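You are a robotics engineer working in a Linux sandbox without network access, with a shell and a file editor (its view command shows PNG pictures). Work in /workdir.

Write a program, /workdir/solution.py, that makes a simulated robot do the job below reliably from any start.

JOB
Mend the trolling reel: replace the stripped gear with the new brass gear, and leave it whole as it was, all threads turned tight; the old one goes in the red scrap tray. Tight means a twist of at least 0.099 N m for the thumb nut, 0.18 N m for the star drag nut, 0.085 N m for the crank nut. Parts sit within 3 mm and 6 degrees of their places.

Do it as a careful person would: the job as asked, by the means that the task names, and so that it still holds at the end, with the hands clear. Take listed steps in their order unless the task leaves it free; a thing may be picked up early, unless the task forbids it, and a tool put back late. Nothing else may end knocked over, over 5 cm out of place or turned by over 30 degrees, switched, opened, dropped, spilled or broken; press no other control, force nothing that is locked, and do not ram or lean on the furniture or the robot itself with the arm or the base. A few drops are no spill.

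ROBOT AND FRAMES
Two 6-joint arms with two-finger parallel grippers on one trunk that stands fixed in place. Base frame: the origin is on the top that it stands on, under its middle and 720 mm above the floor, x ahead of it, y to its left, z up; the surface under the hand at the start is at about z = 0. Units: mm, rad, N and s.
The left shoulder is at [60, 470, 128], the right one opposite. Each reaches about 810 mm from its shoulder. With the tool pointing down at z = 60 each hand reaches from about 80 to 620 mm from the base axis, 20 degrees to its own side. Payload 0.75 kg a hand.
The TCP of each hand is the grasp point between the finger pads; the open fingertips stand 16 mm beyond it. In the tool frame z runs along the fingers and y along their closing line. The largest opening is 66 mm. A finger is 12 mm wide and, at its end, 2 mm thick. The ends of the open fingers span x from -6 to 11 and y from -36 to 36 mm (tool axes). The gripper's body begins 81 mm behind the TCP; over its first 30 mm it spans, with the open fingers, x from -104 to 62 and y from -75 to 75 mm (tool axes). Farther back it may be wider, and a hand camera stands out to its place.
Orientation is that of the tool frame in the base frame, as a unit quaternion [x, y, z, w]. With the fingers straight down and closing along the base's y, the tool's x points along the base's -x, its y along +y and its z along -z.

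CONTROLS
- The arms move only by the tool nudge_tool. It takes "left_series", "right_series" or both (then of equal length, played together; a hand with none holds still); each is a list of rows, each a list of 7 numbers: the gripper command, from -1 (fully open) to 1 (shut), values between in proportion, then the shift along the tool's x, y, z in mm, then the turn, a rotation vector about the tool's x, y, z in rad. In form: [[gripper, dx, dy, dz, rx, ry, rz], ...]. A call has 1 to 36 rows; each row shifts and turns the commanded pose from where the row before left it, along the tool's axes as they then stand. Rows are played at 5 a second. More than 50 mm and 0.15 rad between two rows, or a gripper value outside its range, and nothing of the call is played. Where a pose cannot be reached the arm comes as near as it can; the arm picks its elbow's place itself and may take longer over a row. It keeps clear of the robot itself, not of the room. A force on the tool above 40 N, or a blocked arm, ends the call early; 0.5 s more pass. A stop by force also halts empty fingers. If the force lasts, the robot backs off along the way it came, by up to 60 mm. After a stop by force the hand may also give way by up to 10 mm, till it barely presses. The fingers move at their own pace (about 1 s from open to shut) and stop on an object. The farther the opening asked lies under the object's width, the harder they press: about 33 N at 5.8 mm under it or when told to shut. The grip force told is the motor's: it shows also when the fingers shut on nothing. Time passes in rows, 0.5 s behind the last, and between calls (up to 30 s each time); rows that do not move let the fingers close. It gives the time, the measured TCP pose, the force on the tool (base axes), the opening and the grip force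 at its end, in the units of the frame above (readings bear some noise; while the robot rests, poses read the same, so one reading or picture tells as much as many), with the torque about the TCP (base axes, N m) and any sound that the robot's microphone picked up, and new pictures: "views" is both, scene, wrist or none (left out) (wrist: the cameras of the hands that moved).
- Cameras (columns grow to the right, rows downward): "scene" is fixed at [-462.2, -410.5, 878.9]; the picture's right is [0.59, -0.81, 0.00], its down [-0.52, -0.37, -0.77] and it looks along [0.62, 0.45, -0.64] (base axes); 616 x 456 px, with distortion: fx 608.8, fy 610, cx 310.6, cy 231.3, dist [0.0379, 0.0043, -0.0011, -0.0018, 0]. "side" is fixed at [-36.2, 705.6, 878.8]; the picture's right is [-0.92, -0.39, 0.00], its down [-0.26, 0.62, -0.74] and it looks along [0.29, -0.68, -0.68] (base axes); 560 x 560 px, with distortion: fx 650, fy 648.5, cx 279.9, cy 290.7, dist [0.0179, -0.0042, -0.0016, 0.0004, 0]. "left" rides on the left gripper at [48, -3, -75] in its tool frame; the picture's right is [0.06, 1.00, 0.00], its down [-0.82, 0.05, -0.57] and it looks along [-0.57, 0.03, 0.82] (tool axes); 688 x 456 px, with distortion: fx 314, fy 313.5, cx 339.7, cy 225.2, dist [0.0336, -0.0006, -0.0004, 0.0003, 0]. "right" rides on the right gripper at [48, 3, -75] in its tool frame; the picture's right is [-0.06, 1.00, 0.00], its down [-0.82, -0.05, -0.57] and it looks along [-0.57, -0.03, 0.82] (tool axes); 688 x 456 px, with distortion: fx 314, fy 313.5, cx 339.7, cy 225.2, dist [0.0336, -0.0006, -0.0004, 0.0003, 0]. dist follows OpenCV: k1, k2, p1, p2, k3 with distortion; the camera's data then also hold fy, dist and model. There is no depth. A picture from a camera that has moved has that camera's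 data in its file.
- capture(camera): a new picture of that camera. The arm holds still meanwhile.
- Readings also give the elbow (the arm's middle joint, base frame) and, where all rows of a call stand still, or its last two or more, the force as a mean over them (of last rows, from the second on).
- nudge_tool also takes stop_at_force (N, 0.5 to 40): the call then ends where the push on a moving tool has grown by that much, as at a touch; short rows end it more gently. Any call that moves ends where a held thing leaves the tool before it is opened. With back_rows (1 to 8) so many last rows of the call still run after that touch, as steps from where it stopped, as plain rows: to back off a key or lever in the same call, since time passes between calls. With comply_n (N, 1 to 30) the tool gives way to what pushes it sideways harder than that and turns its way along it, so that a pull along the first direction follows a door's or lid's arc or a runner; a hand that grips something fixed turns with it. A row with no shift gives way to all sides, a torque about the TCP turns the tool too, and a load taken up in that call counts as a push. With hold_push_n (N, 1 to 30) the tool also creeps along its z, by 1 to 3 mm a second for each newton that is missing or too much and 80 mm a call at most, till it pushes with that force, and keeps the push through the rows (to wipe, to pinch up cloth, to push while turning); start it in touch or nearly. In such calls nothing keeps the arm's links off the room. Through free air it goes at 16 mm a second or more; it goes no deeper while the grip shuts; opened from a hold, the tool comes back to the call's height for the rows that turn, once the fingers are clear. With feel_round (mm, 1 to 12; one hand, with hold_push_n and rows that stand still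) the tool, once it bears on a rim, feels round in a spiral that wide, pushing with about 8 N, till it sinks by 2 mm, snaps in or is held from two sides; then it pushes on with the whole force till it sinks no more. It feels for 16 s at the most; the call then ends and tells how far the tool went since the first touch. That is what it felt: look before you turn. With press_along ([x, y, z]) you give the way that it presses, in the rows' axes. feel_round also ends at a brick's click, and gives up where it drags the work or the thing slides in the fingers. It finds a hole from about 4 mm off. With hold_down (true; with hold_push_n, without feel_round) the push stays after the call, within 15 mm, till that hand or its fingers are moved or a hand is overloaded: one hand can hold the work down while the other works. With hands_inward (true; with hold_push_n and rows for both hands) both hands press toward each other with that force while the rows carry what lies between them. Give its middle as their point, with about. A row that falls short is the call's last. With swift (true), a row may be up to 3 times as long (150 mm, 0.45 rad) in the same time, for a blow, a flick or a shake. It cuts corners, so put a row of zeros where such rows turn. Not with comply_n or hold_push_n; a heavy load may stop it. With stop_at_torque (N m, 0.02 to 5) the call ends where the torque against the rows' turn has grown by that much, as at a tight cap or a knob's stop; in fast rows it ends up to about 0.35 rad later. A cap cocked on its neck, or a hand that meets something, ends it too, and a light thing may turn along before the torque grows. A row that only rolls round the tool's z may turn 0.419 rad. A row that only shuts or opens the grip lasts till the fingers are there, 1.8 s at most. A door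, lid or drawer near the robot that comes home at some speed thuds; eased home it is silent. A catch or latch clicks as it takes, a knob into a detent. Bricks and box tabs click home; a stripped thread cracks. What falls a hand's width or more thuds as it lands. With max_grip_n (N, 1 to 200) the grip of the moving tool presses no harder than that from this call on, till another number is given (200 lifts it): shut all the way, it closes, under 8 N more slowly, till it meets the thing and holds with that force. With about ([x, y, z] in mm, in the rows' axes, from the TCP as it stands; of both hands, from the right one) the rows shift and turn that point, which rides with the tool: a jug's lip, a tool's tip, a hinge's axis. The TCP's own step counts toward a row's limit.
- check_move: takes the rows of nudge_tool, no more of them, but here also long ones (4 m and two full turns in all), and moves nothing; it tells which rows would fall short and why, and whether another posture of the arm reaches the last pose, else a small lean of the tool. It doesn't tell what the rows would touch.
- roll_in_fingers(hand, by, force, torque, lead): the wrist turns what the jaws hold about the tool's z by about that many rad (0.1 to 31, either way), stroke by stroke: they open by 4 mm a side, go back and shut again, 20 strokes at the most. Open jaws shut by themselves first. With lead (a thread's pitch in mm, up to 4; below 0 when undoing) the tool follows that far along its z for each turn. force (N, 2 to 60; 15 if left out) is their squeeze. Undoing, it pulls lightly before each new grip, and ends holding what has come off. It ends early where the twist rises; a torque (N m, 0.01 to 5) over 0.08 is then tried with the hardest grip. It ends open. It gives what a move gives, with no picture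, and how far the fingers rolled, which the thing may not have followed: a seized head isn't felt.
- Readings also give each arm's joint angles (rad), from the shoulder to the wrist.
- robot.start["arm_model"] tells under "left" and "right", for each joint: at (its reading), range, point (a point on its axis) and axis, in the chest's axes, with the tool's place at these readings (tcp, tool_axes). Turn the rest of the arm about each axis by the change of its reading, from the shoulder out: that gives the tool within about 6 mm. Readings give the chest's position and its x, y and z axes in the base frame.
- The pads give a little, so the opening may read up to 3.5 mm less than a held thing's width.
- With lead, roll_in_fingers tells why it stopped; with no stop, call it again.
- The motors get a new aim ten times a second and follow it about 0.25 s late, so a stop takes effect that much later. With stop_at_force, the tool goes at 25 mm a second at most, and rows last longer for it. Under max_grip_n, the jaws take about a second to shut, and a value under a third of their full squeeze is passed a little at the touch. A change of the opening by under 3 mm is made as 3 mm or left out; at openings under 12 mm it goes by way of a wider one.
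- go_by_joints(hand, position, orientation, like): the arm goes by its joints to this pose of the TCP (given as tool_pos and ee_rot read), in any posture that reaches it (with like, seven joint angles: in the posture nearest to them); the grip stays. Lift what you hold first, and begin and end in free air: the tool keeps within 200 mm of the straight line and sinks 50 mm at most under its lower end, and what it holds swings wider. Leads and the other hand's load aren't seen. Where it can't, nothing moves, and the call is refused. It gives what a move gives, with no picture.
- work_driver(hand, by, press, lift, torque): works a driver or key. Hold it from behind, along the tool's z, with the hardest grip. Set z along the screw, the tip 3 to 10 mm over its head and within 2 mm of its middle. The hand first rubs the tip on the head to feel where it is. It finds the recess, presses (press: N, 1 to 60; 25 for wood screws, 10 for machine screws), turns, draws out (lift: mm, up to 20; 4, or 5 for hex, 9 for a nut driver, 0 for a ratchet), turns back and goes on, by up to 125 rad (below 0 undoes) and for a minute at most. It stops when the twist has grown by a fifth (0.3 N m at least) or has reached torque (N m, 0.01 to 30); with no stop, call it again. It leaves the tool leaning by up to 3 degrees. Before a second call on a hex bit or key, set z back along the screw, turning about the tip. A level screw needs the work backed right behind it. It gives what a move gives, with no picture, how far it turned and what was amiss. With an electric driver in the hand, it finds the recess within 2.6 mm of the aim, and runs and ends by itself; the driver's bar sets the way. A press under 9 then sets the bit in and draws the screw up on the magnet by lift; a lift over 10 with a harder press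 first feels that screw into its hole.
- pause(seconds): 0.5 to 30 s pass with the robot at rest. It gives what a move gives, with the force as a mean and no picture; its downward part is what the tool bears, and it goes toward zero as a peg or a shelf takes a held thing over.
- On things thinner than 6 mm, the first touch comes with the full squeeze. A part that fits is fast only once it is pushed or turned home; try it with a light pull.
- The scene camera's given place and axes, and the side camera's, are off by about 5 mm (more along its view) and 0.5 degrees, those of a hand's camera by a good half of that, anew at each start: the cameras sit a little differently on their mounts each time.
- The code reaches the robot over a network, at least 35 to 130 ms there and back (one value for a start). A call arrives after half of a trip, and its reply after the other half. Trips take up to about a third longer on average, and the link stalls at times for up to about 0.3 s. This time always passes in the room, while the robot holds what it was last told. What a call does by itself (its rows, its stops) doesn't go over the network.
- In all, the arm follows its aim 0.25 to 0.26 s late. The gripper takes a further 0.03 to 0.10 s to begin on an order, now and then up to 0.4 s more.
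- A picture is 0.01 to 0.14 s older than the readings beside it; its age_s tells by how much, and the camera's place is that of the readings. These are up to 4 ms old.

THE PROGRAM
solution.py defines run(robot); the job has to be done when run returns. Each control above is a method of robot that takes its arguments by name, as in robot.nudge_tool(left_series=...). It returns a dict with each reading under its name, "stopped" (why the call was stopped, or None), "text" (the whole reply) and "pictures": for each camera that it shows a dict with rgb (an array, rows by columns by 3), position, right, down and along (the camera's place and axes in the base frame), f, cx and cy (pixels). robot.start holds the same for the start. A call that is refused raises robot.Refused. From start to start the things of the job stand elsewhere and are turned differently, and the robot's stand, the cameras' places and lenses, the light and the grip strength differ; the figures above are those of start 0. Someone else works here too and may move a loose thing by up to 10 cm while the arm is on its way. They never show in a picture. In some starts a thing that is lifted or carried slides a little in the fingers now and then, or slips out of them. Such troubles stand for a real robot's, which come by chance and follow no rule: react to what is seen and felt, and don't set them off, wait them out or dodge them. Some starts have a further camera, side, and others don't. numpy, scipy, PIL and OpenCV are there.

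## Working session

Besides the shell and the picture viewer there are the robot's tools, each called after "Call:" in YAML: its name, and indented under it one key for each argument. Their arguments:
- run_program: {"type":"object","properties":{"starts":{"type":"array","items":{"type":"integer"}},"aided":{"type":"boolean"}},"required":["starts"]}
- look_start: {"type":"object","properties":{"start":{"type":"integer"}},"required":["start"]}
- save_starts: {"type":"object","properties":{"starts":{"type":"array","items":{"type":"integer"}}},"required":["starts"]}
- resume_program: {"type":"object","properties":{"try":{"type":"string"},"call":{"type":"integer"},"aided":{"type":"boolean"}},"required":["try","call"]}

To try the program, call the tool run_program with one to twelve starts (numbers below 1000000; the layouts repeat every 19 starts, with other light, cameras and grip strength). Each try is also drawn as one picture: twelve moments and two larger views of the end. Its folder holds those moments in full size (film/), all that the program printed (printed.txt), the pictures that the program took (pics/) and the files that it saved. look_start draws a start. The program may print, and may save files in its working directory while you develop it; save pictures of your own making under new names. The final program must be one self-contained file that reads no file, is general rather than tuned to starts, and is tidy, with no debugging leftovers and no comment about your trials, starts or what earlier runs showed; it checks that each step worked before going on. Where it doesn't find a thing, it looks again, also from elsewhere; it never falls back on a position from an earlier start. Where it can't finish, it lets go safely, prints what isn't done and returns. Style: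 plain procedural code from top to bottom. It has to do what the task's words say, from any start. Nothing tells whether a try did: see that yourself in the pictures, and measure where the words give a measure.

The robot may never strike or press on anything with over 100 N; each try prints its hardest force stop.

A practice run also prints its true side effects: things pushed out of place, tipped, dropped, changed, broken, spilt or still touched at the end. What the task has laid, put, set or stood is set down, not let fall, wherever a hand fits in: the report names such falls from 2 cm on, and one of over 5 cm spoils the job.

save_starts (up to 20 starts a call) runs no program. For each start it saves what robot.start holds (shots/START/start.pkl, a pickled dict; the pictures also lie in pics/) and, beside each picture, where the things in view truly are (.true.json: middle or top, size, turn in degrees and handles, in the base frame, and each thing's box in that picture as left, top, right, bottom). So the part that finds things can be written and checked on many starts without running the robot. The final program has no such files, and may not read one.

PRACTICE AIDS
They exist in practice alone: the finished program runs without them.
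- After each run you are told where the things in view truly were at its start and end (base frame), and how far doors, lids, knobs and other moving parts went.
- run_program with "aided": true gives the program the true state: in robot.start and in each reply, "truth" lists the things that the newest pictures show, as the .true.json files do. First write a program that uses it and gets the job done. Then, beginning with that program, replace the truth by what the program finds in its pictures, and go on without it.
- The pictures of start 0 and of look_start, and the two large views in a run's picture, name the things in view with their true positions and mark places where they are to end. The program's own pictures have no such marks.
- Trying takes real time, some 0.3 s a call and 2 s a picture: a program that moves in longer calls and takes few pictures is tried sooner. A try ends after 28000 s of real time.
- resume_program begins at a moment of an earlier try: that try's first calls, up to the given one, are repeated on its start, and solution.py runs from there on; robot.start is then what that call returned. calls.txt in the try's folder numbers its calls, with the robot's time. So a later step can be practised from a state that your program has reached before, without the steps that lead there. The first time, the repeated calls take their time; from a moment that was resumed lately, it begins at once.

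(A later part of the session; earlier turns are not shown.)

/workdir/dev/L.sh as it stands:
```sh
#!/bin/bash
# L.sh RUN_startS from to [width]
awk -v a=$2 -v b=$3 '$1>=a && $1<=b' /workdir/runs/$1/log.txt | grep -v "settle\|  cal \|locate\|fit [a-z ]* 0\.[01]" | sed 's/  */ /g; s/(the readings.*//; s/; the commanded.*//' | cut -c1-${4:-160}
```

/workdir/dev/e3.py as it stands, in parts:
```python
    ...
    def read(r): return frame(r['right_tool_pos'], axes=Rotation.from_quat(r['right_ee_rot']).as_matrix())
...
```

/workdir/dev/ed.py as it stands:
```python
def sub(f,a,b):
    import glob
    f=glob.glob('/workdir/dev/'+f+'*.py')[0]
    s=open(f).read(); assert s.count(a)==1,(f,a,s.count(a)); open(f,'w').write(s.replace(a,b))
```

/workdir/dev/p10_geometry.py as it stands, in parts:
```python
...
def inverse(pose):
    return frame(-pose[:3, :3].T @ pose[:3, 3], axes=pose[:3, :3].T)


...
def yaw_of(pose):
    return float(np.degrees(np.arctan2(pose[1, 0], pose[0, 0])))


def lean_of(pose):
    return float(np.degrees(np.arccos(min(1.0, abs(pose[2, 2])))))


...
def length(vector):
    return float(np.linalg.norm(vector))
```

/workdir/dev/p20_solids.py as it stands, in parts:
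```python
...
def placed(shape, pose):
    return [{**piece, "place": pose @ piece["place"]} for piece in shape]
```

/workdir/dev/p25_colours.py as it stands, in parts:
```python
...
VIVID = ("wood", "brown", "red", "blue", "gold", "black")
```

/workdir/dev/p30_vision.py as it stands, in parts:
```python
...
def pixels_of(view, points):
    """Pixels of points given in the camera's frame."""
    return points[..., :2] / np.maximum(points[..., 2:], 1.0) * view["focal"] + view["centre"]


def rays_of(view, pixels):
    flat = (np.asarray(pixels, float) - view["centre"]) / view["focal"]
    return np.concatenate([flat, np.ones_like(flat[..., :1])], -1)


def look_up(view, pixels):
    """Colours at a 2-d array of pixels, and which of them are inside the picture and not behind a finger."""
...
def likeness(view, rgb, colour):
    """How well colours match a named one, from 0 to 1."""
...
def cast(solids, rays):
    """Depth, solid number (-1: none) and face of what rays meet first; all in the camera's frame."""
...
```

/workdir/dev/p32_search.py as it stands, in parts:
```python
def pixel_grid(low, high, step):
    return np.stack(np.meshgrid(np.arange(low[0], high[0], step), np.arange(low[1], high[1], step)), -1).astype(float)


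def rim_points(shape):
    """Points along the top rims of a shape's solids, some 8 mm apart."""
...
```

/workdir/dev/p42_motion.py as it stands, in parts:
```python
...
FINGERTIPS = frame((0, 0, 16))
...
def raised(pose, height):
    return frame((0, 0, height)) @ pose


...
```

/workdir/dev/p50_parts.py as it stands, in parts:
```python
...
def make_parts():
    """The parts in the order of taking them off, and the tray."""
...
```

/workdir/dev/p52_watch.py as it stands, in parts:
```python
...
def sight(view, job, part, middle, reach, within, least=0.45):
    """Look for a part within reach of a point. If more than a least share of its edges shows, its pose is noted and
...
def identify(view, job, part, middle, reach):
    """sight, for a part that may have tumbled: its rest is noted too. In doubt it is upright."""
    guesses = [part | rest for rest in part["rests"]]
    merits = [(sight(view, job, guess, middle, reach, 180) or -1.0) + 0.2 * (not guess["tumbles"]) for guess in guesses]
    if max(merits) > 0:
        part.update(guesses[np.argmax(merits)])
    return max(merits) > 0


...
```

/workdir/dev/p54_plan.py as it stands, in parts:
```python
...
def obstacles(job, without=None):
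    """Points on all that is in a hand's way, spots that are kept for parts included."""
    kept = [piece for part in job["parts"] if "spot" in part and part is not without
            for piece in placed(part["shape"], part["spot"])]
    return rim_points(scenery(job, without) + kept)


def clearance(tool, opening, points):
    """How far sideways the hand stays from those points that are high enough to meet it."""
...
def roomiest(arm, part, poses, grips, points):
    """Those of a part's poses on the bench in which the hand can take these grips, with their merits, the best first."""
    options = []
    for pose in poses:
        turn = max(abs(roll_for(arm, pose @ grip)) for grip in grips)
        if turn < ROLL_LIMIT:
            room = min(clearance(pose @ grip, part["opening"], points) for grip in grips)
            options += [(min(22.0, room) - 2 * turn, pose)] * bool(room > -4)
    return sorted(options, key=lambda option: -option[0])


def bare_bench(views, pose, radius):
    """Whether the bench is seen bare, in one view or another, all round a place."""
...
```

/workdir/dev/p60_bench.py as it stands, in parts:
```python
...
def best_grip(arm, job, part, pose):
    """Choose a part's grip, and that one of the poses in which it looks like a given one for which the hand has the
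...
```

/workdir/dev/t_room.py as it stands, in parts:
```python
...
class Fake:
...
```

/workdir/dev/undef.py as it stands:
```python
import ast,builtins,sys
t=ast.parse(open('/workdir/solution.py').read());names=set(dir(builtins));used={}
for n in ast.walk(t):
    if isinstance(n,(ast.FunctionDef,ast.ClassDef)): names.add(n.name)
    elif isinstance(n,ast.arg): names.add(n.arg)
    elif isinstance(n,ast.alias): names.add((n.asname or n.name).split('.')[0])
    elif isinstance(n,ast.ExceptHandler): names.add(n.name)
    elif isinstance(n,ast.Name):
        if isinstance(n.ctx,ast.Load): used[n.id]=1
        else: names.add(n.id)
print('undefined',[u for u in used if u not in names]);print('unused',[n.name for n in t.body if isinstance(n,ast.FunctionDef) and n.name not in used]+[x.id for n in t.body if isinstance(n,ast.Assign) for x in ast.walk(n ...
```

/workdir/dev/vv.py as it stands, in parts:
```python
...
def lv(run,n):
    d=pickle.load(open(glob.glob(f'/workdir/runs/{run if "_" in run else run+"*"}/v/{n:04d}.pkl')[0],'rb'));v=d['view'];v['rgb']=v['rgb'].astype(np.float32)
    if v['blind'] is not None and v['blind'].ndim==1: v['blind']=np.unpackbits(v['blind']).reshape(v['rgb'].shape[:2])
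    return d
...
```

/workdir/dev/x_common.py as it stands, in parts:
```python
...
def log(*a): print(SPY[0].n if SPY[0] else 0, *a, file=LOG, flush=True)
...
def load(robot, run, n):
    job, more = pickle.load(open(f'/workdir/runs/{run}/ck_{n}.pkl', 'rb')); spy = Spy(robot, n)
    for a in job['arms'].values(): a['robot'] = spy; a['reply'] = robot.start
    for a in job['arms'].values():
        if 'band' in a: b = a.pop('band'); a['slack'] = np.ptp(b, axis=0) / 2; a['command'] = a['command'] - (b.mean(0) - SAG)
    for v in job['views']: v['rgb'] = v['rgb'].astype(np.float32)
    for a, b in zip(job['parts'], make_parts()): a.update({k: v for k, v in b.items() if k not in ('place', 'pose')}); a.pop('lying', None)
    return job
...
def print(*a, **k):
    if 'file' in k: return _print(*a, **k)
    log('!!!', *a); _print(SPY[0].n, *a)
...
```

```bash
cd /workdir; cat /tmp/lay.txt; dev/L.sh 042_start101 532 720 170 | grep -v "sight.* 0.00\|push to" | head -130
```

```text
1 [264. -34.] 21/0 23/0 26/0 28/0 22/0 20/0 43/0
11 [ 225. -203.] 20/0 22/0 21/0 28/0 29/0 32/0 51/0
12 [  25. -179.] 8/0 18/0 42/0 21/0 21/0 24/0 23/0
15 [  -2. -332.] 23/0 29/0 16/0 29/0 27/0 21/0 24/0
16 [240. -94.] 5/0 24/0 23/0 22/0 32/0 28/0 23/0
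18 [ 139. -335.] 12/0 19/0 25/0 19/0 15/0 21/0 22/0
2 [ 150. -264.] 28/0 24/0 20/0 25/0 27/0 24/0 27/0
3 [  -2. -167.] 22/0 31/0 40/0 29/0 35/0 22/0 36/0
5 [  96. -286.] 22/0 22/0 23/0 24/0 25/0 27/0 46/0
6 [  12. -143.] 10/0 25/0 31/0 16/0 22/0 28/0 43/0
7 [ 108. -262.] 27/0 27/0 22/0 21/0 24/0 26/0 34/0
8 [ 120. -150.] 15/0 23/0 37/0 16/0 25/0 24/0 37/0
10 [ 149. -130.] 6/0 22/0 38/0 26/0 24/0 35/0 39/0
13 [204.  -6.] 15/0 31/0 30/0 31/0 15/0 18/0 36/0
14 [  94. -195.] 17/0 23/0 25/0 21/0 20/0 32/0 34/0
17 [  97. -176.] 21/0 24/0 17/0 27/0 26/0 25/0 34/0
9 [ 13. -92.] 0/0 36/0 20/0 16/0 8/0 14/0 26/0
532 !!! Trouble: the new gear does not stand where it should.
532 > free_hand
535 < free_hand 3
535 > search new gear
539 fit new gear 0.45 24 [ 40.9 -99. 0. ] yaw 160.0 lean 0.0 by [-0.6 1.6 0. ] T [38.0, -93.0] z0.0 yaw 171.0 tilt 180
539 sight new gear 0 0.45 [ 40.9 -99. 0. ] yaw 160.0 lean 0.0
539 fit new gear 0.36 20 [ 39.7 -101.8 0. ] yaw -96.4 lean 0.0 by [0.1 4.6 0. ] T [38.0, -93.0] z0.0 yaw 171.0 tilt 180
539 fit new gear 0.95 37 [ 40.5 -100.8 0. ] yaw 160.0 lean 0.0 by [0.9 1.7 0. ] T [38.0, -93.0] z0.0 yaw 171.0 tilt 180
539 sight new gear 2 0.95 [ 40.5 -100.8 0. ] yaw 160.0 lean 0.0
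539 < search 4 bench [ 40.5 -100.8 0. ] yaw 160.0 lean 0.0
539 > pick_up new gear right
540 # check_move right hand would fall short: row 4 (row 4: the arm would meet the robot's body; short by 30.0 mm and 0.0 rad; no clear posture reaches the last pose from
541 # check_move right hand would fall short: row 4 (row 4: the arm would meet the robot's body; short by 34.0 mm and 0.0 rad; no clear posture reaches the last pose from
542 # check_move right hand would fall short: row 3, 4 (row 3: the arm would meet the robot's body; short by 4.0 mm and 0.07 rad; no clear posture reaches the last pose f
543 # check_move right hand would fall short: row 4 (row 4: the arm would meet the robot's body; short by 32.0 mm and 0.0 rad; no clear posture reaches the last pose from
544 # check_move right hand would fall short: row 4 (row 4: the arm would meet the robot's body; short by 32.0 mm and 0.0 rad; no clear posture reaches the last pose from
545 # check_move right hand would fall short: row 4 (row 4: the arm would meet the robot's body; short by 144.0 mm and 0.017 rad; no clear posture reaches the last pose f
546 # check_move right hand would fall short: row 4 (row 4: the arm would meet the robot's body; short by 29.0 mm and 0.0 rad; no clear posture reaches the last pose from
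547 # check_move right hand would fall short: row 4 (row 4: the arm would meet the robot's body; short by 24.0 mm and 0.0 rad; no clear posture reaches the last pose from
548 # check_move right hand would fall short: row 4 (row 4: the arm would meet the robot's body; short by 23.0 mm and 0.0 rad; no clear posture reaches the last pose from
549 # check_move right hand would fall short: row 4 (row 4: the arm would meet the robot's body; short by 22.0 mm and 0.0 rad; no clear posture reaches the last pose from
550 # check_move right hand would fall short: row 4 (row 4: the arm would meet the robot's body; short by 58.0 mm and 0.0 rad; no clear posture reaches the last pose from
551 # check_move right hand would fall short: row 4 (row 4: the arm would meet the robot's body; short by 20.0 mm and 0.0 rad; no clear posture reaches the last pose from
552 # check_move right hand would fall short: row 4 (row 4: the arm would meet the robot's body; short by 21.0 mm and 0.0 rad; no clear posture reaches the last pose from
553 # check_move right hand would fall short: row 4 (row 4: the arm would meet the robot's body; short by 31.0 mm and 0.0 rad; no clear posture reaches the last pose from
554 # check_move right hand would fall short: row 4 (row 4: the arm would meet the robot's body; short by 25.0 mm and 0.0 rad; no clear posture reaches the last pose from
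555 # check_move right hand would fall short: row 4 (row 4: the arm would meet the robot's body; short by 122.0 mm and 0.017 rad; no clear posture reaches the last pose f
556 # check_move right hand would fall short: row 4 (row 4: the arm would meet the robot's body; short by 33.0 mm and 0.0 rad; no clear posture reaches the last pose from
557 # check_move right hand would fall short: row 4 (row 4: the arm would meet the robot's body; short by 34.0 mm and 0.0 rad; no clear posture reaches the last pose from
558 # check_move right hand would fall short: row 4 (row 4: the arm would meet the robot's body; short by 22.0 mm and 0.0 rad; no clear posture reaches the last pose from
559 best_grip 20 [ 40.5 -100.8 0. ] yaw 50.0 lean 0.0 lean 41 True
563 fit new gear 0.53 55 [ 40.8 -99.3 -0. ] yaw 50.0 lean 0.1 by [ 0.4 0.6 -0. ] T [38.0, -93.0] z0.0 yaw 171.0 tilt 180
563 sight new gear 2 0.53 [ 40.8 -99.3 -0. ] yaw 50.0 lean 0.0
566 fit new gear 0.61 71 [ 41. -98.9 0. ] yaw 50.0 lean 0.2 by [1.1 1.4 0. ] T [38.0, -93.0] z0.0 yaw 171.0 tilt 180
566 sight new gear 2 0.61 [ 41. -98.9 0. ] yaw 50.0 lean 0.0
574 grip t 1138.8 tip [ 40.3 -97.3 8.1] yaw 50.0 lean 41.5 w 27.4 32.3 F [1.0, -1.6, 0.4] Tz 0.15 q6 2.14
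575 < pick_up 36 None
576 # check_move right hand would fall short: row 4 (row 4: the arm would meet the robot's body; short by 17.0 mm and 0.0 rad; no clear posture reaches the last pose from
578 spot [ 270. -405. 0.] yaw -30.0 lean 0.0
578 > set_down new gear right
582 fit new gear 0.22 22 [ 269.6 -403.3 44.5] yaw -30.2 lean 0.1 by [-1.4 0.9 -1.5] T [269.0, -397.0] z47.0 yaw 84.0 tilt 180
582 held True [ 5.9 -0. 5.6] [ 0.3 0.8 -0. ] moved [0. 0. 0. 0. 0. 0.] w 27.4
591 fit new gear 0.56 64 [ 276. -403.1 -0.9] yaw -29.3 lean 0.3 by [ 0.4 -0.5 0.1] T [272.0, -395.0] z0.0 yaw 85.0 tilt 180
591 sight new gear 2 0.56 [ 276. -403.1 -0.9] yaw -29.3 lean 0.0
591 < set_down 13 None
591 > search new gear
595 fit new gear 0.50 29 [ 274.6 -402.1 0. ] yaw -29.3 lean 0.0 by [1.8 0.5 0. ] T [272.0, -395.0] z0.0 yaw 85.0 tilt 180
595 sight new gear 0 0.50 [ 274.6 -402.1 0. ] yaw -29.3 lean 0.0
595 fit new gear 0.32 17 [ 273.5 -400.3 -0. ] yaw 85.3 lean 0.0 by [ 0.8 0.3 -0. ] T [272.0, -395.0] z0.0 yaw 85.0 tilt 180
595 fit new gear 0.83 34 [ 273.4 -402.4 0. ] yaw -29.3 lean 0.0 by [0.6 0.2 0. ] T [272.0, -395.0] z0.0 yaw 85.0 tilt 180
595 sight new gear 2 0.83 [ 273.4 -402.4 0. ] yaw -29.3 lean 0.0
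598 fit new gear 0.37 37 [ 274.8 -401.4 0. ] yaw -29.3 lean 0.1 by [0.4 0. 0. ] T [272.0, -395.0] z0.0 yaw 85.0 tilt 180
598 fit new gear 0.50 22 [ 272.2 -405.3 -0. ] yaw -89.0 lean 0.0 by [-1. 2. -0.] T [272.0, -395.0] z0.0 yaw 85.0 tilt 180
598 sight new gear 1 0.50 [ 272.2 -405.3 -0. ] yaw -89.0 lean 0.0
598 fit new gear 0.77 54 [ 273.3 -401.9 0. ] yaw -29.3 lean 0.0 by [0.1 0.7 0. ] T [272.0, -395.0] z0.0 yaw 85.0 tilt 180
598 sight new gear 2 0.77 [ 273.3 -401.9 0. ] yaw -29.3 lean 0.0
598 < search 7 bench [ 273.3 -401.9 0. ] yaw -29.3 lean 0.0
598 > pick_up new gear right
599 best_grip 1 [ 273.3 -401.9 0. ] yaw -29.3 lean 0.0 lean 42 False
604 fit new gear 0.70 49 [ 272.8 -401.6 0. ] yaw -29.3 lean 0.0 by [-0.2 0.6 -0. ] T [272.0, -395.0] z0.0 yaw 85.0 tilt 180
604 sight new gear 2 0.70 [ 272.8 -401.6 0. ] yaw -29.3 lean 0.0
606 fit new gear 0.52 48 [ 273.1 -401.7 -0. ] yaw -29.3 lean 0.0 by [ 0.3 -0.1 -0. ] T [272.0, -395.0] z0.0 yaw 85.0 tilt 180
606 sight new gear 2 0.52 [ 273.1 -401.7 -0. ] yaw -29.3 lean 0.0
612 grip t 1211.0 tip [ 272. -401.6 6.3] yaw -29.4 lean 41.6 w 27.4 32.7 F [-5.2, -0.6, 1.1] Tz -0.09 q6 0.36
613 < pick_up 15 None
614 # check_move right hand would fall short: row 4 (row 4: the arm would meet the robot's body; short by 21.0 mm and 0.0 rad; no clear posture reaches the last pose from
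616 spot [ 285. -420. 0.] yaw -30.0 lean 0.0
616 > set_down new gear right
618 fit new gear 0.42 36 [ 286.8 -419.8 46.5] yaw -29.3 lean 1.3 by [ 1.6 -1.2 -0.3] T [284.0, -412.0] z41.0 yaw 60.0 tilt 90
618 held True [11.6 -0.3 8. ] [ 0.1 -1.2 -1.4] moved [ 2. -0.2 -0.3 -0.9 -1.4 0.9] w 27.4
629 fit new gear 0.41 59 [ 283.2 -416.6 -0.7] yaw -41.7 lean 0.0 by [ 5.6 -4.4 0. ] T [283.0, -411.0] z-6.0 yaw 59.0 tilt 90
629 sight new gear 1 0.41 [ 283.2 -416.6 -0.7] yaw -41.7 lean 0.0
629 < set_down 13 None
629 > search new gear
633 fit new gear 0.46 26 [ 281.8 -415.9 0. ] yaw -41.7 lean 0.0 by [-0.1 -0. 0. ] T [283.0, -411.0] z-6.0 yaw 59.0 tilt 90
633 sight new gear 0 0.46 [ 281.8 -415.9 0. ] yaw -41.7 lean 0.0
633 fit new gear 0.42 28 [ 282.4 -417.4 -0. ] yaw -30.8 lean 0.0 by [-1.5 0.4 -0. ] T [283.0, -411.0] z-6.0 yaw 59.0 tilt 90
633 fit new gear 0.31 16 [ 280.5 -415.8 0. ] yaw -41.7 lean 0.0 by [0.4 0.1 0. ] T [283.0, -411.0] z-6.0 yaw 59.0 tilt 90
636 fit new gear 0.41 39 [ 281.7 -417.1 0. ] yaw -31.6 lean 0.0 by [-2.3 1.3 0. ] T [283.0, -411.0] z-6.0 yaw 59.0 tilt 90
636 fit new gear 0.49 34 [ 281.4 -415.5 0. ] yaw -41.7 lean 0.0 by [-0.3 0.6 0. ] T [283.0, -411.0] z-6.0 yaw 59.0 tilt 90
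636 sight new gear 2 0.49 [ 281.4 -415.5 0. ] yaw -41.7 lean 0.0
636 < search 7 bench [ 281.4 -415.5 0. ] yaw -41.7 lean 0.0
636 > pick_up new gear right
637 best_grip 1 [ 281.4 -415.5 0. ] yaw -41.7 lean 0.0 lean 42 False
642 fit new gear 0.26 21 [ 285.2 -418.4 0. ] yaw -41.7 lean 0.0 by [ 2.8 -1.8 0. ] T [283.0, -411.0] z-6.0 yaw 59.0 tilt 90
642 sight new gear 2 0.26 [ 285.2 -418.4 0. ] yaw -41.7 lean 0.0
644 fit new gear 0.30 28 [ 284.7 -417.3 0. ] yaw -41.7 lean 0.0 by [ 3.6 -0.9 -0. ] T [283.0, -411.0] z-6.0 yaw 59.0 tilt 90
644 sight new gear 2 0.30 [ 284.7 -417.3 0. ] yaw -41.7 lean 0.0
647 grip t 1272.8 tip [ 284.4 -416. 6.9] yaw -41.7 lean 41.8 w 28.4 33.1 F [-3.1, 0.0, -0.6] Tz -0.04 q6 0.41
648 < pick_up 12 None
649 # check_move right hand would fall short: row 4 (row 4: the arm would meet the robot's body; short by 21.0 mm and 0.0 rad; no clear posture reaches the last pose from
651 spot [ 285. -420. 0.] yaw -30.0 lean 0.0
651 > set_down new gear right
653 held True [12.3 -0. 6.8] [0.2 0. 0. ] moved [0. 0. 0. 0. 0. 0.] w 28.4
667 !!! Trouble: the new gear does not stand where it should.
667 > free_hand
670 < free_hand 3
670 > search new gear
674 fit new gear 0.83 48 [ 281.1 -417.5 0. ] yaw -29.6 lean 0.0 by [0.9 1. 0. ] T [280.0, -410.0] z0.0 yaw 38.0 tilt 0
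674 sight new gear 0 0.83 [ 281.1 -417.5 0. ] yaw -29.6 lean 0.0
674 fit new gear 0.45 26 [ 277.9 -417.2 -0. ] yaw 177.8 lean 0.0 by [ 1.5 1.3 -0. ] T [280.0, -410.0] z0.0 yaw 38.0 tilt 0
674 fit new gear 0.75 30 [ 280. -417.8 0. ] yaw -29.6 lean 0.0 by [-0.2 0.8 0. ] T [280.0, -410.0] z0.0 yaw 38.0 tilt 0
674 sight new gear 2 0.75 [ 280. -417.8 0. ] yaw -29.6 lean 0.0
677 fit new gear 0.78 79 [ 281.1 -417. 0. ] yaw -29.6 lean 0.0 by [0.2 0.7 0. ] T [280.0, -410.0] z0.0 yaw 38.0 tilt 0
677 sight new gear 0 0.78 [ 281.1 -417. 0. ] yaw -29.6 lean 0.0
677 fit new gear 0.42 45 [ 278. -417.3 0. ] yaw -177.9 lean 0.1 by [2.9 0.4 0. ] T [280.0, -410.0] z0.0 yaw 38.0 tilt 0
677 fit new gear 0.59 41 [ 279.6 -417.4 -0. ] yaw -29.6 lean 0.0 by [ 1. 0.3 -0. ] T [280.0, -410.0] z0.0 yaw 38.0 tilt 0
677 sight new gear 2 0.59 [ 279.6 -417.4 -0. ] yaw -29.6 lean 0.0
677 < search 7 bench [ 281.1 -417. 0. ] yaw -29.6 lean 0.0
677 > pick_up new gear right
678 best_grip 1 [ 281.1 -417. 0. ] yaw -29.6 lean 0.0 lean 0 False
681 fit new gear 0.75 89 [ 281.2 -417.1 0. ] yaw -29.6 lean 0.0 by [ 0.7 -0.5 0. ] T [280.0, -410.0] z0.0 yaw 38.0 tilt 0
681 sight new gear 0 0.75 [ 281.2 -417.1 0. ] yaw -29.6 lean 0.0
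683 fit new gear 0.70 112 [ 281.1 -416.7 -0. ] yaw -29.6 lean 0.0 by [ 0.9 -0.6 -0. ] T [280.0, -410.0] z0.0 yaw 38.0 tilt 0
683 sight new gear 0 0.70 [ 281.1 -416.7 -0. ] yaw -29.6 lean 0.0
686 grip t 1341.5 tip [ 283.2 -417.3 4.3] yaw -29.9 lean 0.1 w 27.4 32.8 F [0.4, 0.5, 0.1] Tz 0.03 q6 0.81
687 < pick_up 10 None
687 > put_on new gear right
690 fit new gear 0.74 121 [ 109. -116.9 188.1] yaw -0.2 lean 0.6 by [ 0.6 -0.1 0. ] T [107.0, -109.0] z189.0 yaw 67.0 tilt 1
690 held True [ 1.5 -0.1 4.2] [-0.1 0.1 -0.3] moved [ 0.6 -0.1 0. -0. 0.1 -0. ] w 27.4
695 fit new gear 0.76 127 [ 106.4 -117.9 157.9] yaw -0.2 lean 0.6 by [0.6 0. 0. ] T [105.0, -110.0] z159.0 yaw 67.0 tilt 1
695 held True [1.5 0. 4.3] [-0.2 0.1 -0.3] moved [ 0.6 0. 0. 0. 0.1 -0. ] w 27.4
695 > slide_down new gear right
696 < slide_down 1 True
700 fit new gear 0.73 121 [ 106.2 -118.1 148.7] yaw -0.1 lean 0.9 by [ 0.6 -0.1 0. ] T [105.0, -110.0] z149.0 yaw 67.0 tilt 1
700 held True [ 1.5 -0.1 4.3] [-0.1 0.1 -0.3] moved [ 0.6 -0.1 0. -0. 0.1 -0. ] w 27.4
701 swing -10.0 -> -9.2 t 1374.7 tip [ 108.4 -117.5 143.8] yaw -0.4 lean 0.6 w 27.4 33.2 F [0.9, 0.8, 5.8] Tz 0.01 q6 1.46
701 > slide_down new gear right
707 < slide_down 6 True
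709 < put_on 22 None
```

```bash
cd /workdir; cat dev/vv.py; python3 dev/vv.py 042_start101 618 629 633 636 642 644 -s 2 --crop 230 130 460 330
```

```text
"""view kept views: vv.py run n1 n2 ... [-c cols] [-s scale] [--crop x0 y0 x1 y1]"""
exec(open('/workdir/dev/dv.py').read())
def lv(run,n):
    d=pickle.load(open(glob.glob(f'/workdir/runs/{run if "_" in run else run+"*"}/v/{n:04d}.pkl')[0],'rb'));v=d['view'];v['rgb']=v['rgb'].astype(np.float32)
    if v['blind'] is not None and v['blind'].ndim==1: v['blind']=np.unpackbits(v['blind']).reshape(v['rgb'].shape[:2])
    return d
if __name__=='__main__':
    import argparse
    a=argparse.ArgumentParser();a.add_argument('run');a.add_argument('n',nargs='+',type=int);a.add_argument('-c',type=int,default=3);a.add_argument('-s',type=float,default=1.5);a.add_argument('--crop',type=int,nargs=4,default=[170,0,510,260])
    x=a.parse_args();D=[lv(x.run,n) for n in x.n]
    mont([(255*(d['view']['rgb']/255)**.75).astype(np.uint8)[:,:,::-1].copy() for d in D],'/workdir/tmp/a.png',x.c,x.s,x.crop,[f"{n} {d['tag']}" for n,d in zip(x.n,D)])
```

View /workdir/tmp/a.png

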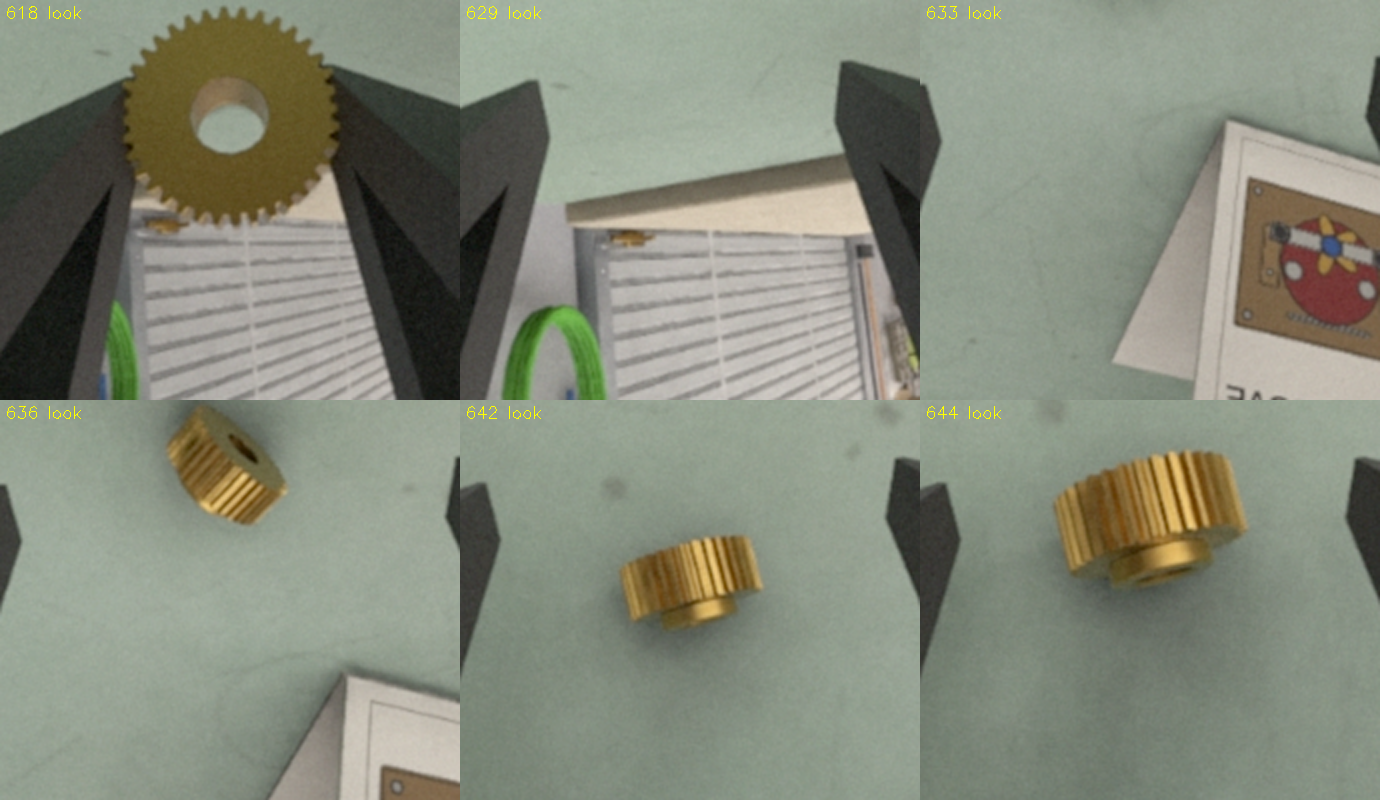

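```bash
cd /workdir; cat > dev/t_iou.py <<'EOF'
exec(open('/workdir/dev/vv.py').read().rsplit("if __name__",1)[0])
def overlap(view, shape):
    solids = placed(shape, inverse(view["pose"]))
    rim = pixels_of(view, rim_points(solids))
    margin = 0.5 * np.ptp(rim, axis=0).max()
    pixels = pixel_grid(rim.min(0) - margin, rim.max(0) + margin, margin / 15)
    which = cast(solids, rays_of(view, pixels.reshape(-1, 2)))[1].reshape(pixels.shape[:2])
    names = np.array([piece["colour"] for piece in shape] + ["around"])[which]
    colour = next(piece["colour"] for piece in shape if piece["colour"] in VIVID)
    rgb, seen = look_up(view, pixels)
    keep = seen & (names != "hole")
    shown, meant = likeness(view, rgb, colour)[keep], names[keep] == colour
    return np.minimum(shown, meant).sum() / max(1.0, np.maximum(shown, meant).sum())
for run,ns,i in (('042_start101',(539,563,595,598,604,633,636,642,644,674,677,681),7),):
  for n in ns:
    d=lv(run,n);job=d['job'];job['arms']={}
    p=job['parts'][i];fresh=make_parts()[i];row=[]
    for rest in fresh['rests']:
        g=p|rest|{'place':'lost'};j=dict(job,parts=[g if q is p else q for q in job['parts']])
        s=sight(d['view'],j,g,np.r_[p['pose'][:2,3],0],100 if n==539 else 25,180,0.05)
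        row.append('%.2f/%.2f (%4.0f)'%(s,overlap(d['view'],placed(g['shape'],g['pose'])),yaw_of(g['pose'])))
    print(n,*row,[t['tilt'] for t in d['truth'] if t['name']=='new brass gear'])
EOF
python3 dev/t_iou.py
```

```text
539 0.47/0.91 ( 160) 0.51/0.79 ( -77) 0.90/0.91 ( 160) [180]
563 0.25/0.76 (  50) 0.21/0.46 ( -13) 0.50/0.82 (  50) [180]
595 0.50/0.93 ( -29) 0.36/0.65 ( 161) 0.83/0.94 ( -29) [180]
598 0.37/0.87 ( -29) 0.50/0.67 ( -89) 0.77/0.90 ( -29) [180]
604 0.39/0.90 ( -29) 0.25/0.57 (  -1) 0.69/0.94 ( -29) [180]
633 0.44/0.46 ( -42) 0.42/0.73 ( -31) 0.27/0.47 ( -42) [90]
636 0.00/0.40 ( -42) 0.41/0.67 ( -32) 0.49/0.46 ( -42) [90]
642 0.00/0.52 ( -42) 0.59/0.82 ( -30) 0.29/0.55 ( -42) [90]
644 0.32/0.53 ( -42) 0.41/0.76 ( -30) 0.29/0.50 ( -42) [90]
674 0.83/0.94 ( -30) 0.57/0.59 (  90) 0.75/0.94 ( -30) [0]
677 0.78/0.90 ( -30) 0.42/0.77 (-178) 0.59/0.88 ( -30) [0]
681 0.76/0.92 ( -30) 0.37/0.72 ( 177) 0.61/0.90 ( -30) [0]
```

```bash
cd /workdir; cat > /tmp/e.py <<'EOF'
exec(open('/workdir/dev/ed.py').read())
s=open('/workdir/dev/p32_search.py').read()
s+='''def overlap(view, shape):
    """How well the patch of a shape's colour in a view covers what the shape would show of it, from 0 to 1."""
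    solids = placed(shape, inverse(view["pose"]))
    rim = pixels_of(view, rim_points(solids))
    margin = np.ptp(rim, axis=0).max() / 2
    pixels = pixel_grid(rim.min(0) - margin, rim.max(0) + margin, margin / 20)
    which = cast(solids, rays_of(view, pixels.reshape(-1, 2)))[1].reshape(pixels.shape[:2])
    names = np.array([piece["colour"] for piece in shape] + ["around"])[which]
    colour = next((piece["colour"] for piece in shape if piece["colour"] in VIVID), "steel")
    rgb, seen = look_up(view, pixels)
    seen &= names != "hole"
    shown, meant = likeness(view, rgb, colour)[seen], names[seen] == colour
    return np.minimum(shown, meant).sum() / max(1.0, np.maximum(shown, meant).sum())


'''
open('/workdir/dev/p32_search.py','w').write(s)
sub('p52','''    guesses = [part | rest for rest in part["rests"]]
    merits = [(sight(view, job, guess, middle, reach, 180) or -1.0) + 0.2 * (not guess["tumbles"]) for guess in guesses]
    if max(merits) > 0:
        part.update(guesses[np.argmax(merits)])
    return max(merits) > 0
''','''    options = []
    for guess in [part | rest for rest in part["rests"]]:
        share = sight(view, job, guess, middle, reach, 180, 0.3)
        covered = overlap(view, placed(guess["shape"], guess["pose"])) if share else 0.0
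        if share > 0.45 or covered > 0.6:
            options.append((share + 2 * covered + 0.2 * (not guess["tumbles"]), guess))
    if options:
        part.update(max(options, key=lambda option: option[0])[1])
    return bool(options)
''')
EOF
python3 /tmp/e.py; grep -n "> search crank$" -A8 runs/037*/log.txt runs/038*/log.txt runs/029*/log.txt| grep "fit crank\|search" | cut -c1-170 | head -30
```

```text
runs/037_start14/log.txt:4:857 > search crank
runs/037_start14/log.txt-8-861    fit crank 0.94 74 [ 112.7 -246.1    2. ] yaw 148.8 lean 1.3 by [ 1.7 -2.   2. ] T [86.0, -241.0] z-1.0 yaw -121.0 tilt 93
runs/037_start14/log.txt-10-861 < search 4 bench [ 112.7 -246.1    2. ] yaw 148.8 lean 0.0
runs/037_start14/log.txt:36:890 > search crank
runs/037_start14/log.txt-38-894    fit crank 0.99 66 [  65.9 -128.4    0. ] yaw 59.8 lean 0.1 by [-1.4  0.1  0. ] T [54.0, -132.0] z0.0 yaw 150.0 tilt 0
runs/037_start14/log.txt-39-894    fit crank 0.20 14 [52.1 17.   0. ] yaw 22.2 lean 0.0 by [0.3 0.8 0. ] T [54.0, -132.0] z0.0 yaw 150.0 tilt 0
runs/037_start14/log.txt-42-894    fit crank 0.08 5 [45.6 19.7 -2. ] yaw 178.8 lean 0.8 by [-2.4 -0.3 -2. ] T [54.0, -132.0] z0.0 yaw 150.0 tilt 0
runs/037_start14/log.txt-43-894    fit crank 0.31 20 [  63.8 -128.2   -6.2] yaw 59.2 lean 0.4 by [ 4.3  6.  -6.2] T [54.0, -132.0] z0.0 yaw 150.0 tilt 0
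runs/038_start100/log.txt:715:931 > search crank
runs/038_start100/log.txt-718-935    fit crank 0.83 29 [ 154.2 -307.3    0.8] yaw -178.3 lean 1.6 by [0.9 1.3 0.8] T [133.0, -302.0] z-1.0 yaw -88.0 tilt 93
runs/038_start100/log.txt-719-935 < search 4 bench [ 154.2 -307.3    0.8] yaw -178.3 lean 0.0
runs/038_start100/log.txt-722-940    fit crank 0.71 75 [ 154.7 -307.4    0.4] yaw -177.9 lean 0.3 by [-0.5  0.3 -0.4] T [133.0, -302.0] z-1.0 yaw -88.0 tilt 93
runs/029_start14/log.txt:659:857 > search crank
runs/029_start14/log.txt-664-870    fit crank 0.04 8 [ 124.5 -388.4    0. ] yaw 51.7 lean 0.0 by [ 2.7 -2.9  0. ] T [14.0, -198.0] z-1.0 yaw -120.0 tilt 93
runs/029_start14/log.txt-667-876    fit crank 0.08 11 [  83.4 -372.6    0. ] yaw -91.8 lean 0.0 by [-0.8 -1.3  0. ] T [14.0, -198.0] z-1.0 yaw -120.0 tilt 93
runs/029_start14/log.txt:688:909 > search crank
runs/029_start14/log.txt-693-922    fit crank 0.09 12 [ 126.7 -389.4   -0. ] yaw 49.4 lean 0.0 by [-0.2  0.2 -0. ] T [14.0, -198.0] z-1.0 yaw -120.0 tilt 93
runs/029_start14/log.txt:715:961 > search crank
runs/029_start14/log.txt-720-974    fit crank 0.09 12 [ 126.3 -389.7   -0. ] yaw 49.8 lean 0.0 by [ 0.4 -0.4 -0. ] T [14.0, -198.0] z-1.0 yaw -120.0 tilt 93
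runs/029_start14/log.txt:742:1013 > search crank
runs/029_start14/log.txt-747-1026    fit crank 0.06 10 [ 125.9 -389.5   -0. ] yaw 50.1 lean 0.0 by [ 0.3 -0.1 -0. ] T [14.0, -198.0] z-1.0 yaw -120.0 tilt 93
runs/029_start14/log.txt:769:1065 > search crank
runs/029_start14/log.txt-774-1078    fit crank 0.06 10 [ 125.9 -389.5    0. ] yaw 50.2 lean 0.0 by [ 0.3 -0.1  0. ] T [14.0, -198.0] z-1.0 yaw -120.0 tilt 93
runs/029_start14/log.txt:796:1117 > search crank
runs/029_start14/log.txt-801-1130    fit crank 0.12 14 [ 126.3 -389.5   -0. ] yaw 49.6 lean 0.0 by [ 0.3 -0.2 -0. ] T [14.0, -198.0] z-1.0 yaw -120.0 tilt 93
runs/029_start14/log.txt:823:1169 > search crank
runs/029_start2/log.txt:682:855 > search crank
runs/029_start2/log.txt-684-859    fit crank 0.73 84 [222.7 -93.2  -0. ] yaw 18.3 lean 0.1 by [-0.6 -0.  -0. ] T [215.0, -97.0] z0.0 yaw -72.0 tilt 0
runs/029_start2/log.txt-685-859 < search 4 bench [222.7 -93.2  -0. ] yaw 18.3 lean 0.0
runs/029_start2/log.txt:690:862 > search crank
```

```bash
cd /workdir; cat > dev/t_id.py <<'EOF'
"""identify on the views that searches took"""
exec(open('/workdir/dev/vv.py').read().rsplit("if __name__",1)[0])
import re,os
TRUE = {'crank nut': 'crank nut', 'crank': 'reel crank', 'star drag nut': 'star drag nut', 'thumb nut': 'thumb nut', 'side cover': 'reel side cover', 'old gear': 'stripped gear', 'new gear': 'new brass gear', 'scrap tray': 'red scrap tray'}
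for run in sorted(sum((glob.glob('/workdir/runs/'+a+'*') for a in sys.argv[1:]),[])):
    name=None;done=0
    for l in open(run+'/log.txt'):
        m=re.match(r'(\d+) > search (.*)',l)
        if m: name,a=m[2],int(m[1])
        m=re.match(r'(\d+) (< search|!!!)',l)
        if m and name:
            for n in range(a,int(m[1])+1):
                if not os.path.exists(f'{run}/v/{n:04d}.pkl') or done>7: continue
                done+=1
                d=lv(os.path.basename(run),n);job=d['job'];job['arms']={}
                for q,f in zip(job['parts'],make_parts()):
                    q.update({k:x for k,x in f.items() if k not in('place','pose')})
                p=[q for q in job['parts'] if q['name']==name and q['place']=='lost'] or [q for q in job['parts'] if q['name']==name];p=p[0];p['place']='lost'
                mid=(d['tool']@FINGERTIPS)[:3,3]*(1,1,0)
                ok=identify(d['view'],job,p,mid,200)
                T=[t for t in d['truth'] or [] if t['name']==TRUE[name] and 'centre' in t]
                t=min(T,key=lambda t:length(np.array(t['centre'][:2])-p['pose'][:2,3])) if T else None
                print(os.path.basename(run),n,name,ok and (p['tumbles'],p['pose'][:2,3].round().tolist(),round(overlap(d['view'],placed(p['shape'],p['pose'])),2)),t and (t['centre'][:2],t['tilt']),flush=True)
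            name=None
EOF
(python3 dev/t_id.py 029 037 > /tmp/id1.txt 2>&1 &); timeout 550 python3 dev/t_id.py 038 042 > /tmp/id2.txt 2>&1; sleep 5; cat /tmp/id1.txt /tmp/id2.txt | sed 's/np.float64//; s/\.0\b//g'
```

```text
029_start1 507 scrap tray (0, [124, 158], (0.83)) ([123, 163], 0)
029_start10 444 scrap tray (0, [90, 184], (0.82)) ([90, 189], 0)
029_start12 476 scrap tray (0, [128, 106], (0.7)) ([112, 102], 0)
029_start13 482 scrap tray (0, [48, 163], (0.84)) ([44, 165], 0)
029_start13 509 new gear (0, [232, -60], (0.93)) ([226, -61], 0)
029_start14 462 scrap tray (0, [32, 131], (0.81)) ([20, 128], 0)
029_start14 861 crank (1, [7, -186], (0.52)) ([14, -198], 93)
029_start14 864 crank (1, [11, -186], (0.53)) ([14, -198], 93)
029_start14 867 crank (1, [10, -186], (0.47)) ([14, -198], 93)
029_start14 870 crank False ([14, -198], 93)
029_start14 873 crank (1, [7, -185], (0.47)) ([14, -198], 93)
029_start14 876 crank (1, [10, -186], (0.41)) ([14, -198], 93)
029_start14 879 crank False ([14, -198], 93)
029_start15 480 scrap tray (0, [120, 136], (0.86)) ([123, 137], 0)
029_start16 454 scrap tray False ([157, 59], 0)
029_start16 458 scrap tray False ([157, 59], 0)
029_start16 462 scrap tray (0, [158, 63], (0.77)) ([157, 59], 0)
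029_start17 489 scrap tray (0, [40, 168], (0.84)) ([39, 170], 0)
029_start18 486 scrap tray (0, [146, 104], (0.68)) ([134, 96], 0)
029_start18 489 scrap tray (0, [136, 92], (0.89)) ([134, 96], 0)
029_start2 457 scrap tray (0, [149, 144], (0.85)) ([142, 140], 0)
029_start2 859 crank (0, [223, -93], (0.44)) ([215, -97], 0)
029_start2 866 crank (0, [223, -93], (0.41)) ([215, -97], 0)
029_start2 873 crank (0, [223, -93], (0.39)) ([215, -97], 0)
029_start2 880 crank (0, [223, -93], (0.35)) ([215, -97], 0)
029_start2 887 crank (0, [223, -93], (0.36)) ([215, -97], 0)
029_start2 894 crank (0, [223, -93], (0.38)) ([215, -97], 0)
029_start2 901 crank (0, [223, -93], (0.43)) ([215, -97], 0)
029_start5 499 scrap tray (0, [184, 139], (0.82)) ([187, 145], 0)
029_start5 536 new gear (0, [96, -291], (0.93)) ([98, -285], 0)
029_start8 453 scrap tray (0, [157, 157], (0.85)) ([152, 165], 0)
029_start8 646 thumb nut (0, [204, -227], (0.69)) ([199, -219], 0)
037_start14 861 crank (1, [113, -246], (0.73)) ([86, -241], 93)
037_start14 894 crank (0, [66, -128], (0.29)) ([54, -132], 0)
038_start100 483 scrap tray (0, [192, 139], (0.82)) ([187, 145], 0)
038_start100 486 scrap tray (0, [191, 139], (0.96)) ([187, 145], 0)
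038_start100 489 scrap tray (0, [191, 139], (0.84)) ([187, 145], 0)
038_start100 935 crank (1, [154, -307], (0.4)) ([133, -302], 93)
038_start101 481 scrap tray (0, [167, 109], (0.83)) ([166, 118], 0)
038_start101 523 new gear (2, [11, -145], (0.93)) None
038_start101 538 new gear (2, [40, -100], (0.92)) ([38, -93], 180)
038_start101 541 new gear (2, [40, -101], (0.91)) ([38, -93], 180)
038_start101 563 new gear (2, [40, -100], (0.91)) ([38, -93], 180)
038_start101 585 new gear (2, [40, -101], (0.9)) ([38, -93], 180)
038_start101 606 new gear (2, [40, -101], (0.91)) ([38, -93], 180)
038_start101 628 new gear (2, [40, -101], (0.91)) ([38, -93], 180)
038_start102 474 scrap tray (0, [195, 149], (0.83)) ([195, 133], 0)
038_start102 807 star drag nut False ([232, -224], 0)
038_start102 810 star drag nut False ([232, -224], 0)
038_start102 813 star drag nut (0, [233, -205], (0.93)) ([232, -224], 0)
038_start103 446 scrap tray (0, [149, 165], (0.82)) ([152, 165], 0)
038_start104 454 scrap tray False ([39, 210], 0)
038_start105 424 thumb nut (0, [224, -105], (0.5)) ([231, -110], 0)
038_start105 497 scrap tray (0, [83, 193], (0.84)) ([90, 189], 0)
038_start105 579 side cover (0, [200, -264], (0.92)) ([224, -279], 0)
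038_start106 415 scrap tray False ([136, 54], 0)
038_start106 420 scrap tray False ([136, 54], 0)
038_start106 423 scrap tray (0, [133, 50], (0.79)) ([136, 54], 0)
038_start106 428 scrap tray (0, [134, 50], (0.74)) ([136, 54], 0)
038_start106 433 scrap tray (0, [133, 37], (0.64)) ([136, 54], 0)
038_start106 470 scrap tray False ([136, 54], 0)
038_start106 508 scrap tray False ([136, 54], 0)
038_start106 512 scrap tray False ([136, 54], 0)
038_start107 482 scrap tray (0, [115, 104], (0.82)) ([112, 102], 0)
038_start108 471 scrap tray (0, [47, 175], (0.82)) ([44, 165], 0)
038_start108 769 star drag nut (0, [209, -343], (0.88)) ([202, -357], 0)
038_start109 457 scrap tray (0, [16, 124], (0.85)) ([20, 128], 0)
038_start109 577 thumb nut (0, [313, -268], (0.55)) ([316, -265], 0)
038_start110 468 scrap tray (0, [113, 133], (0.89)) ([123, 137], 0)
038_start111 39 scrap tray (0, [153, 67], (0.97)) ([157, 59], 0)
038_start111 424 scrap tray False ([157, 59], 0)
038_start111 428 scrap tray False ([157, 59], 0)
038_start111 431 scrap tray (0, [154, 67], (0.76)) ([157, 59], 0)
042_start101 523 new gear (2, [11, -145], (0.93)) None
042_start101 526 new gear (2, [11, -145], (0.91)) None
042_start101 539 new gear (2, [40, -101], (0.92)) ([38, -93], 180)
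042_start101 591 new gear (2, [275, -402], (0.85)) ([272, -395], 180)
042_start101 595 new gear (2, [273, -402], (0.95)) ([272, -395], 180)
042_start101 598 new gear (2, [273, -402], (0.91)) ([272, -395], 180)
042_start101 629 new gear False ([283, -411], 90)
042_start101 633 new gear (1, [282, -417], (0.74)) ([283, -411], 90)
```

```bash
cd /workdir; cat > /tmp/t.py <<'EOF'
exec(open('/workdir/dev/t_room.py').read().split('rng=')[0])
seen=set()
for f in sorted(glob.glob('/workdir/runs/038*/ck_*.pkl')+glob.glob('/workdir/runs/029*/ck_*.pkl')+glob.glob('/workdir/runs/028*/ck_*.pkl')):
    job,more=pickle.load(open(f,'rb'))
    if more[0]!='scrap': continue
    s=int(f.split('start')[1].split('/')[0])%19
    if s in seen: continue
    seen.add(s)
    for a,b in zip(job['parts'],make_parts()): a.update({k:x for k,x in b.items() if k not in('place','pose')})
    arm=job['arm'];arm['robot']=Fake();arm['command']=arm['joints'].copy();p=job['parts'][6];tray=job['parts'][-1]
    o=best_grip(arm,job,p,raised(tray['pose'],4));print(s,arm['hand'],tray['pose'][:2,3].round(),'room %.0f lean %.0f'%(clearance(o@p['grip'],44,obstacles(job,p)),lean_of(p['grip'])))
EOF
python3 /tmp/t.py; python3 dev/undef.py
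```

```text
1 left [125. 158.] room 13 lean 0
11 right [132.  58.] room 13 lean 0
12 right [116.  94.] room 10 lean 0
15 left [124. 137.] room 13 lean 0
16 right [159.  62.] room 13 lean 0
18 right [133.  95.] room -2 lean 14
3 left [158. 119.] room 13 lean 0
6 left [166. 121.] room 13 lean 0
7 left [200. 132.] room 13 lean 0
8 left [155. 156.] room 13 lean 0
10 left [ 92. 184.] room 13 lean 0
13 left [ 46. 164.] room 13 lean 0
14 left [ 31. 131.] room 13 lean 0
17 left [ 38. 168.] room 13 lean 0
2 left [148. 145.] room 13 lean 0
5 left [183. 138.] room 13 lean 0
9 left [ 37. 213.] room 13 lean 0
undefined []
unused ['snap']
```

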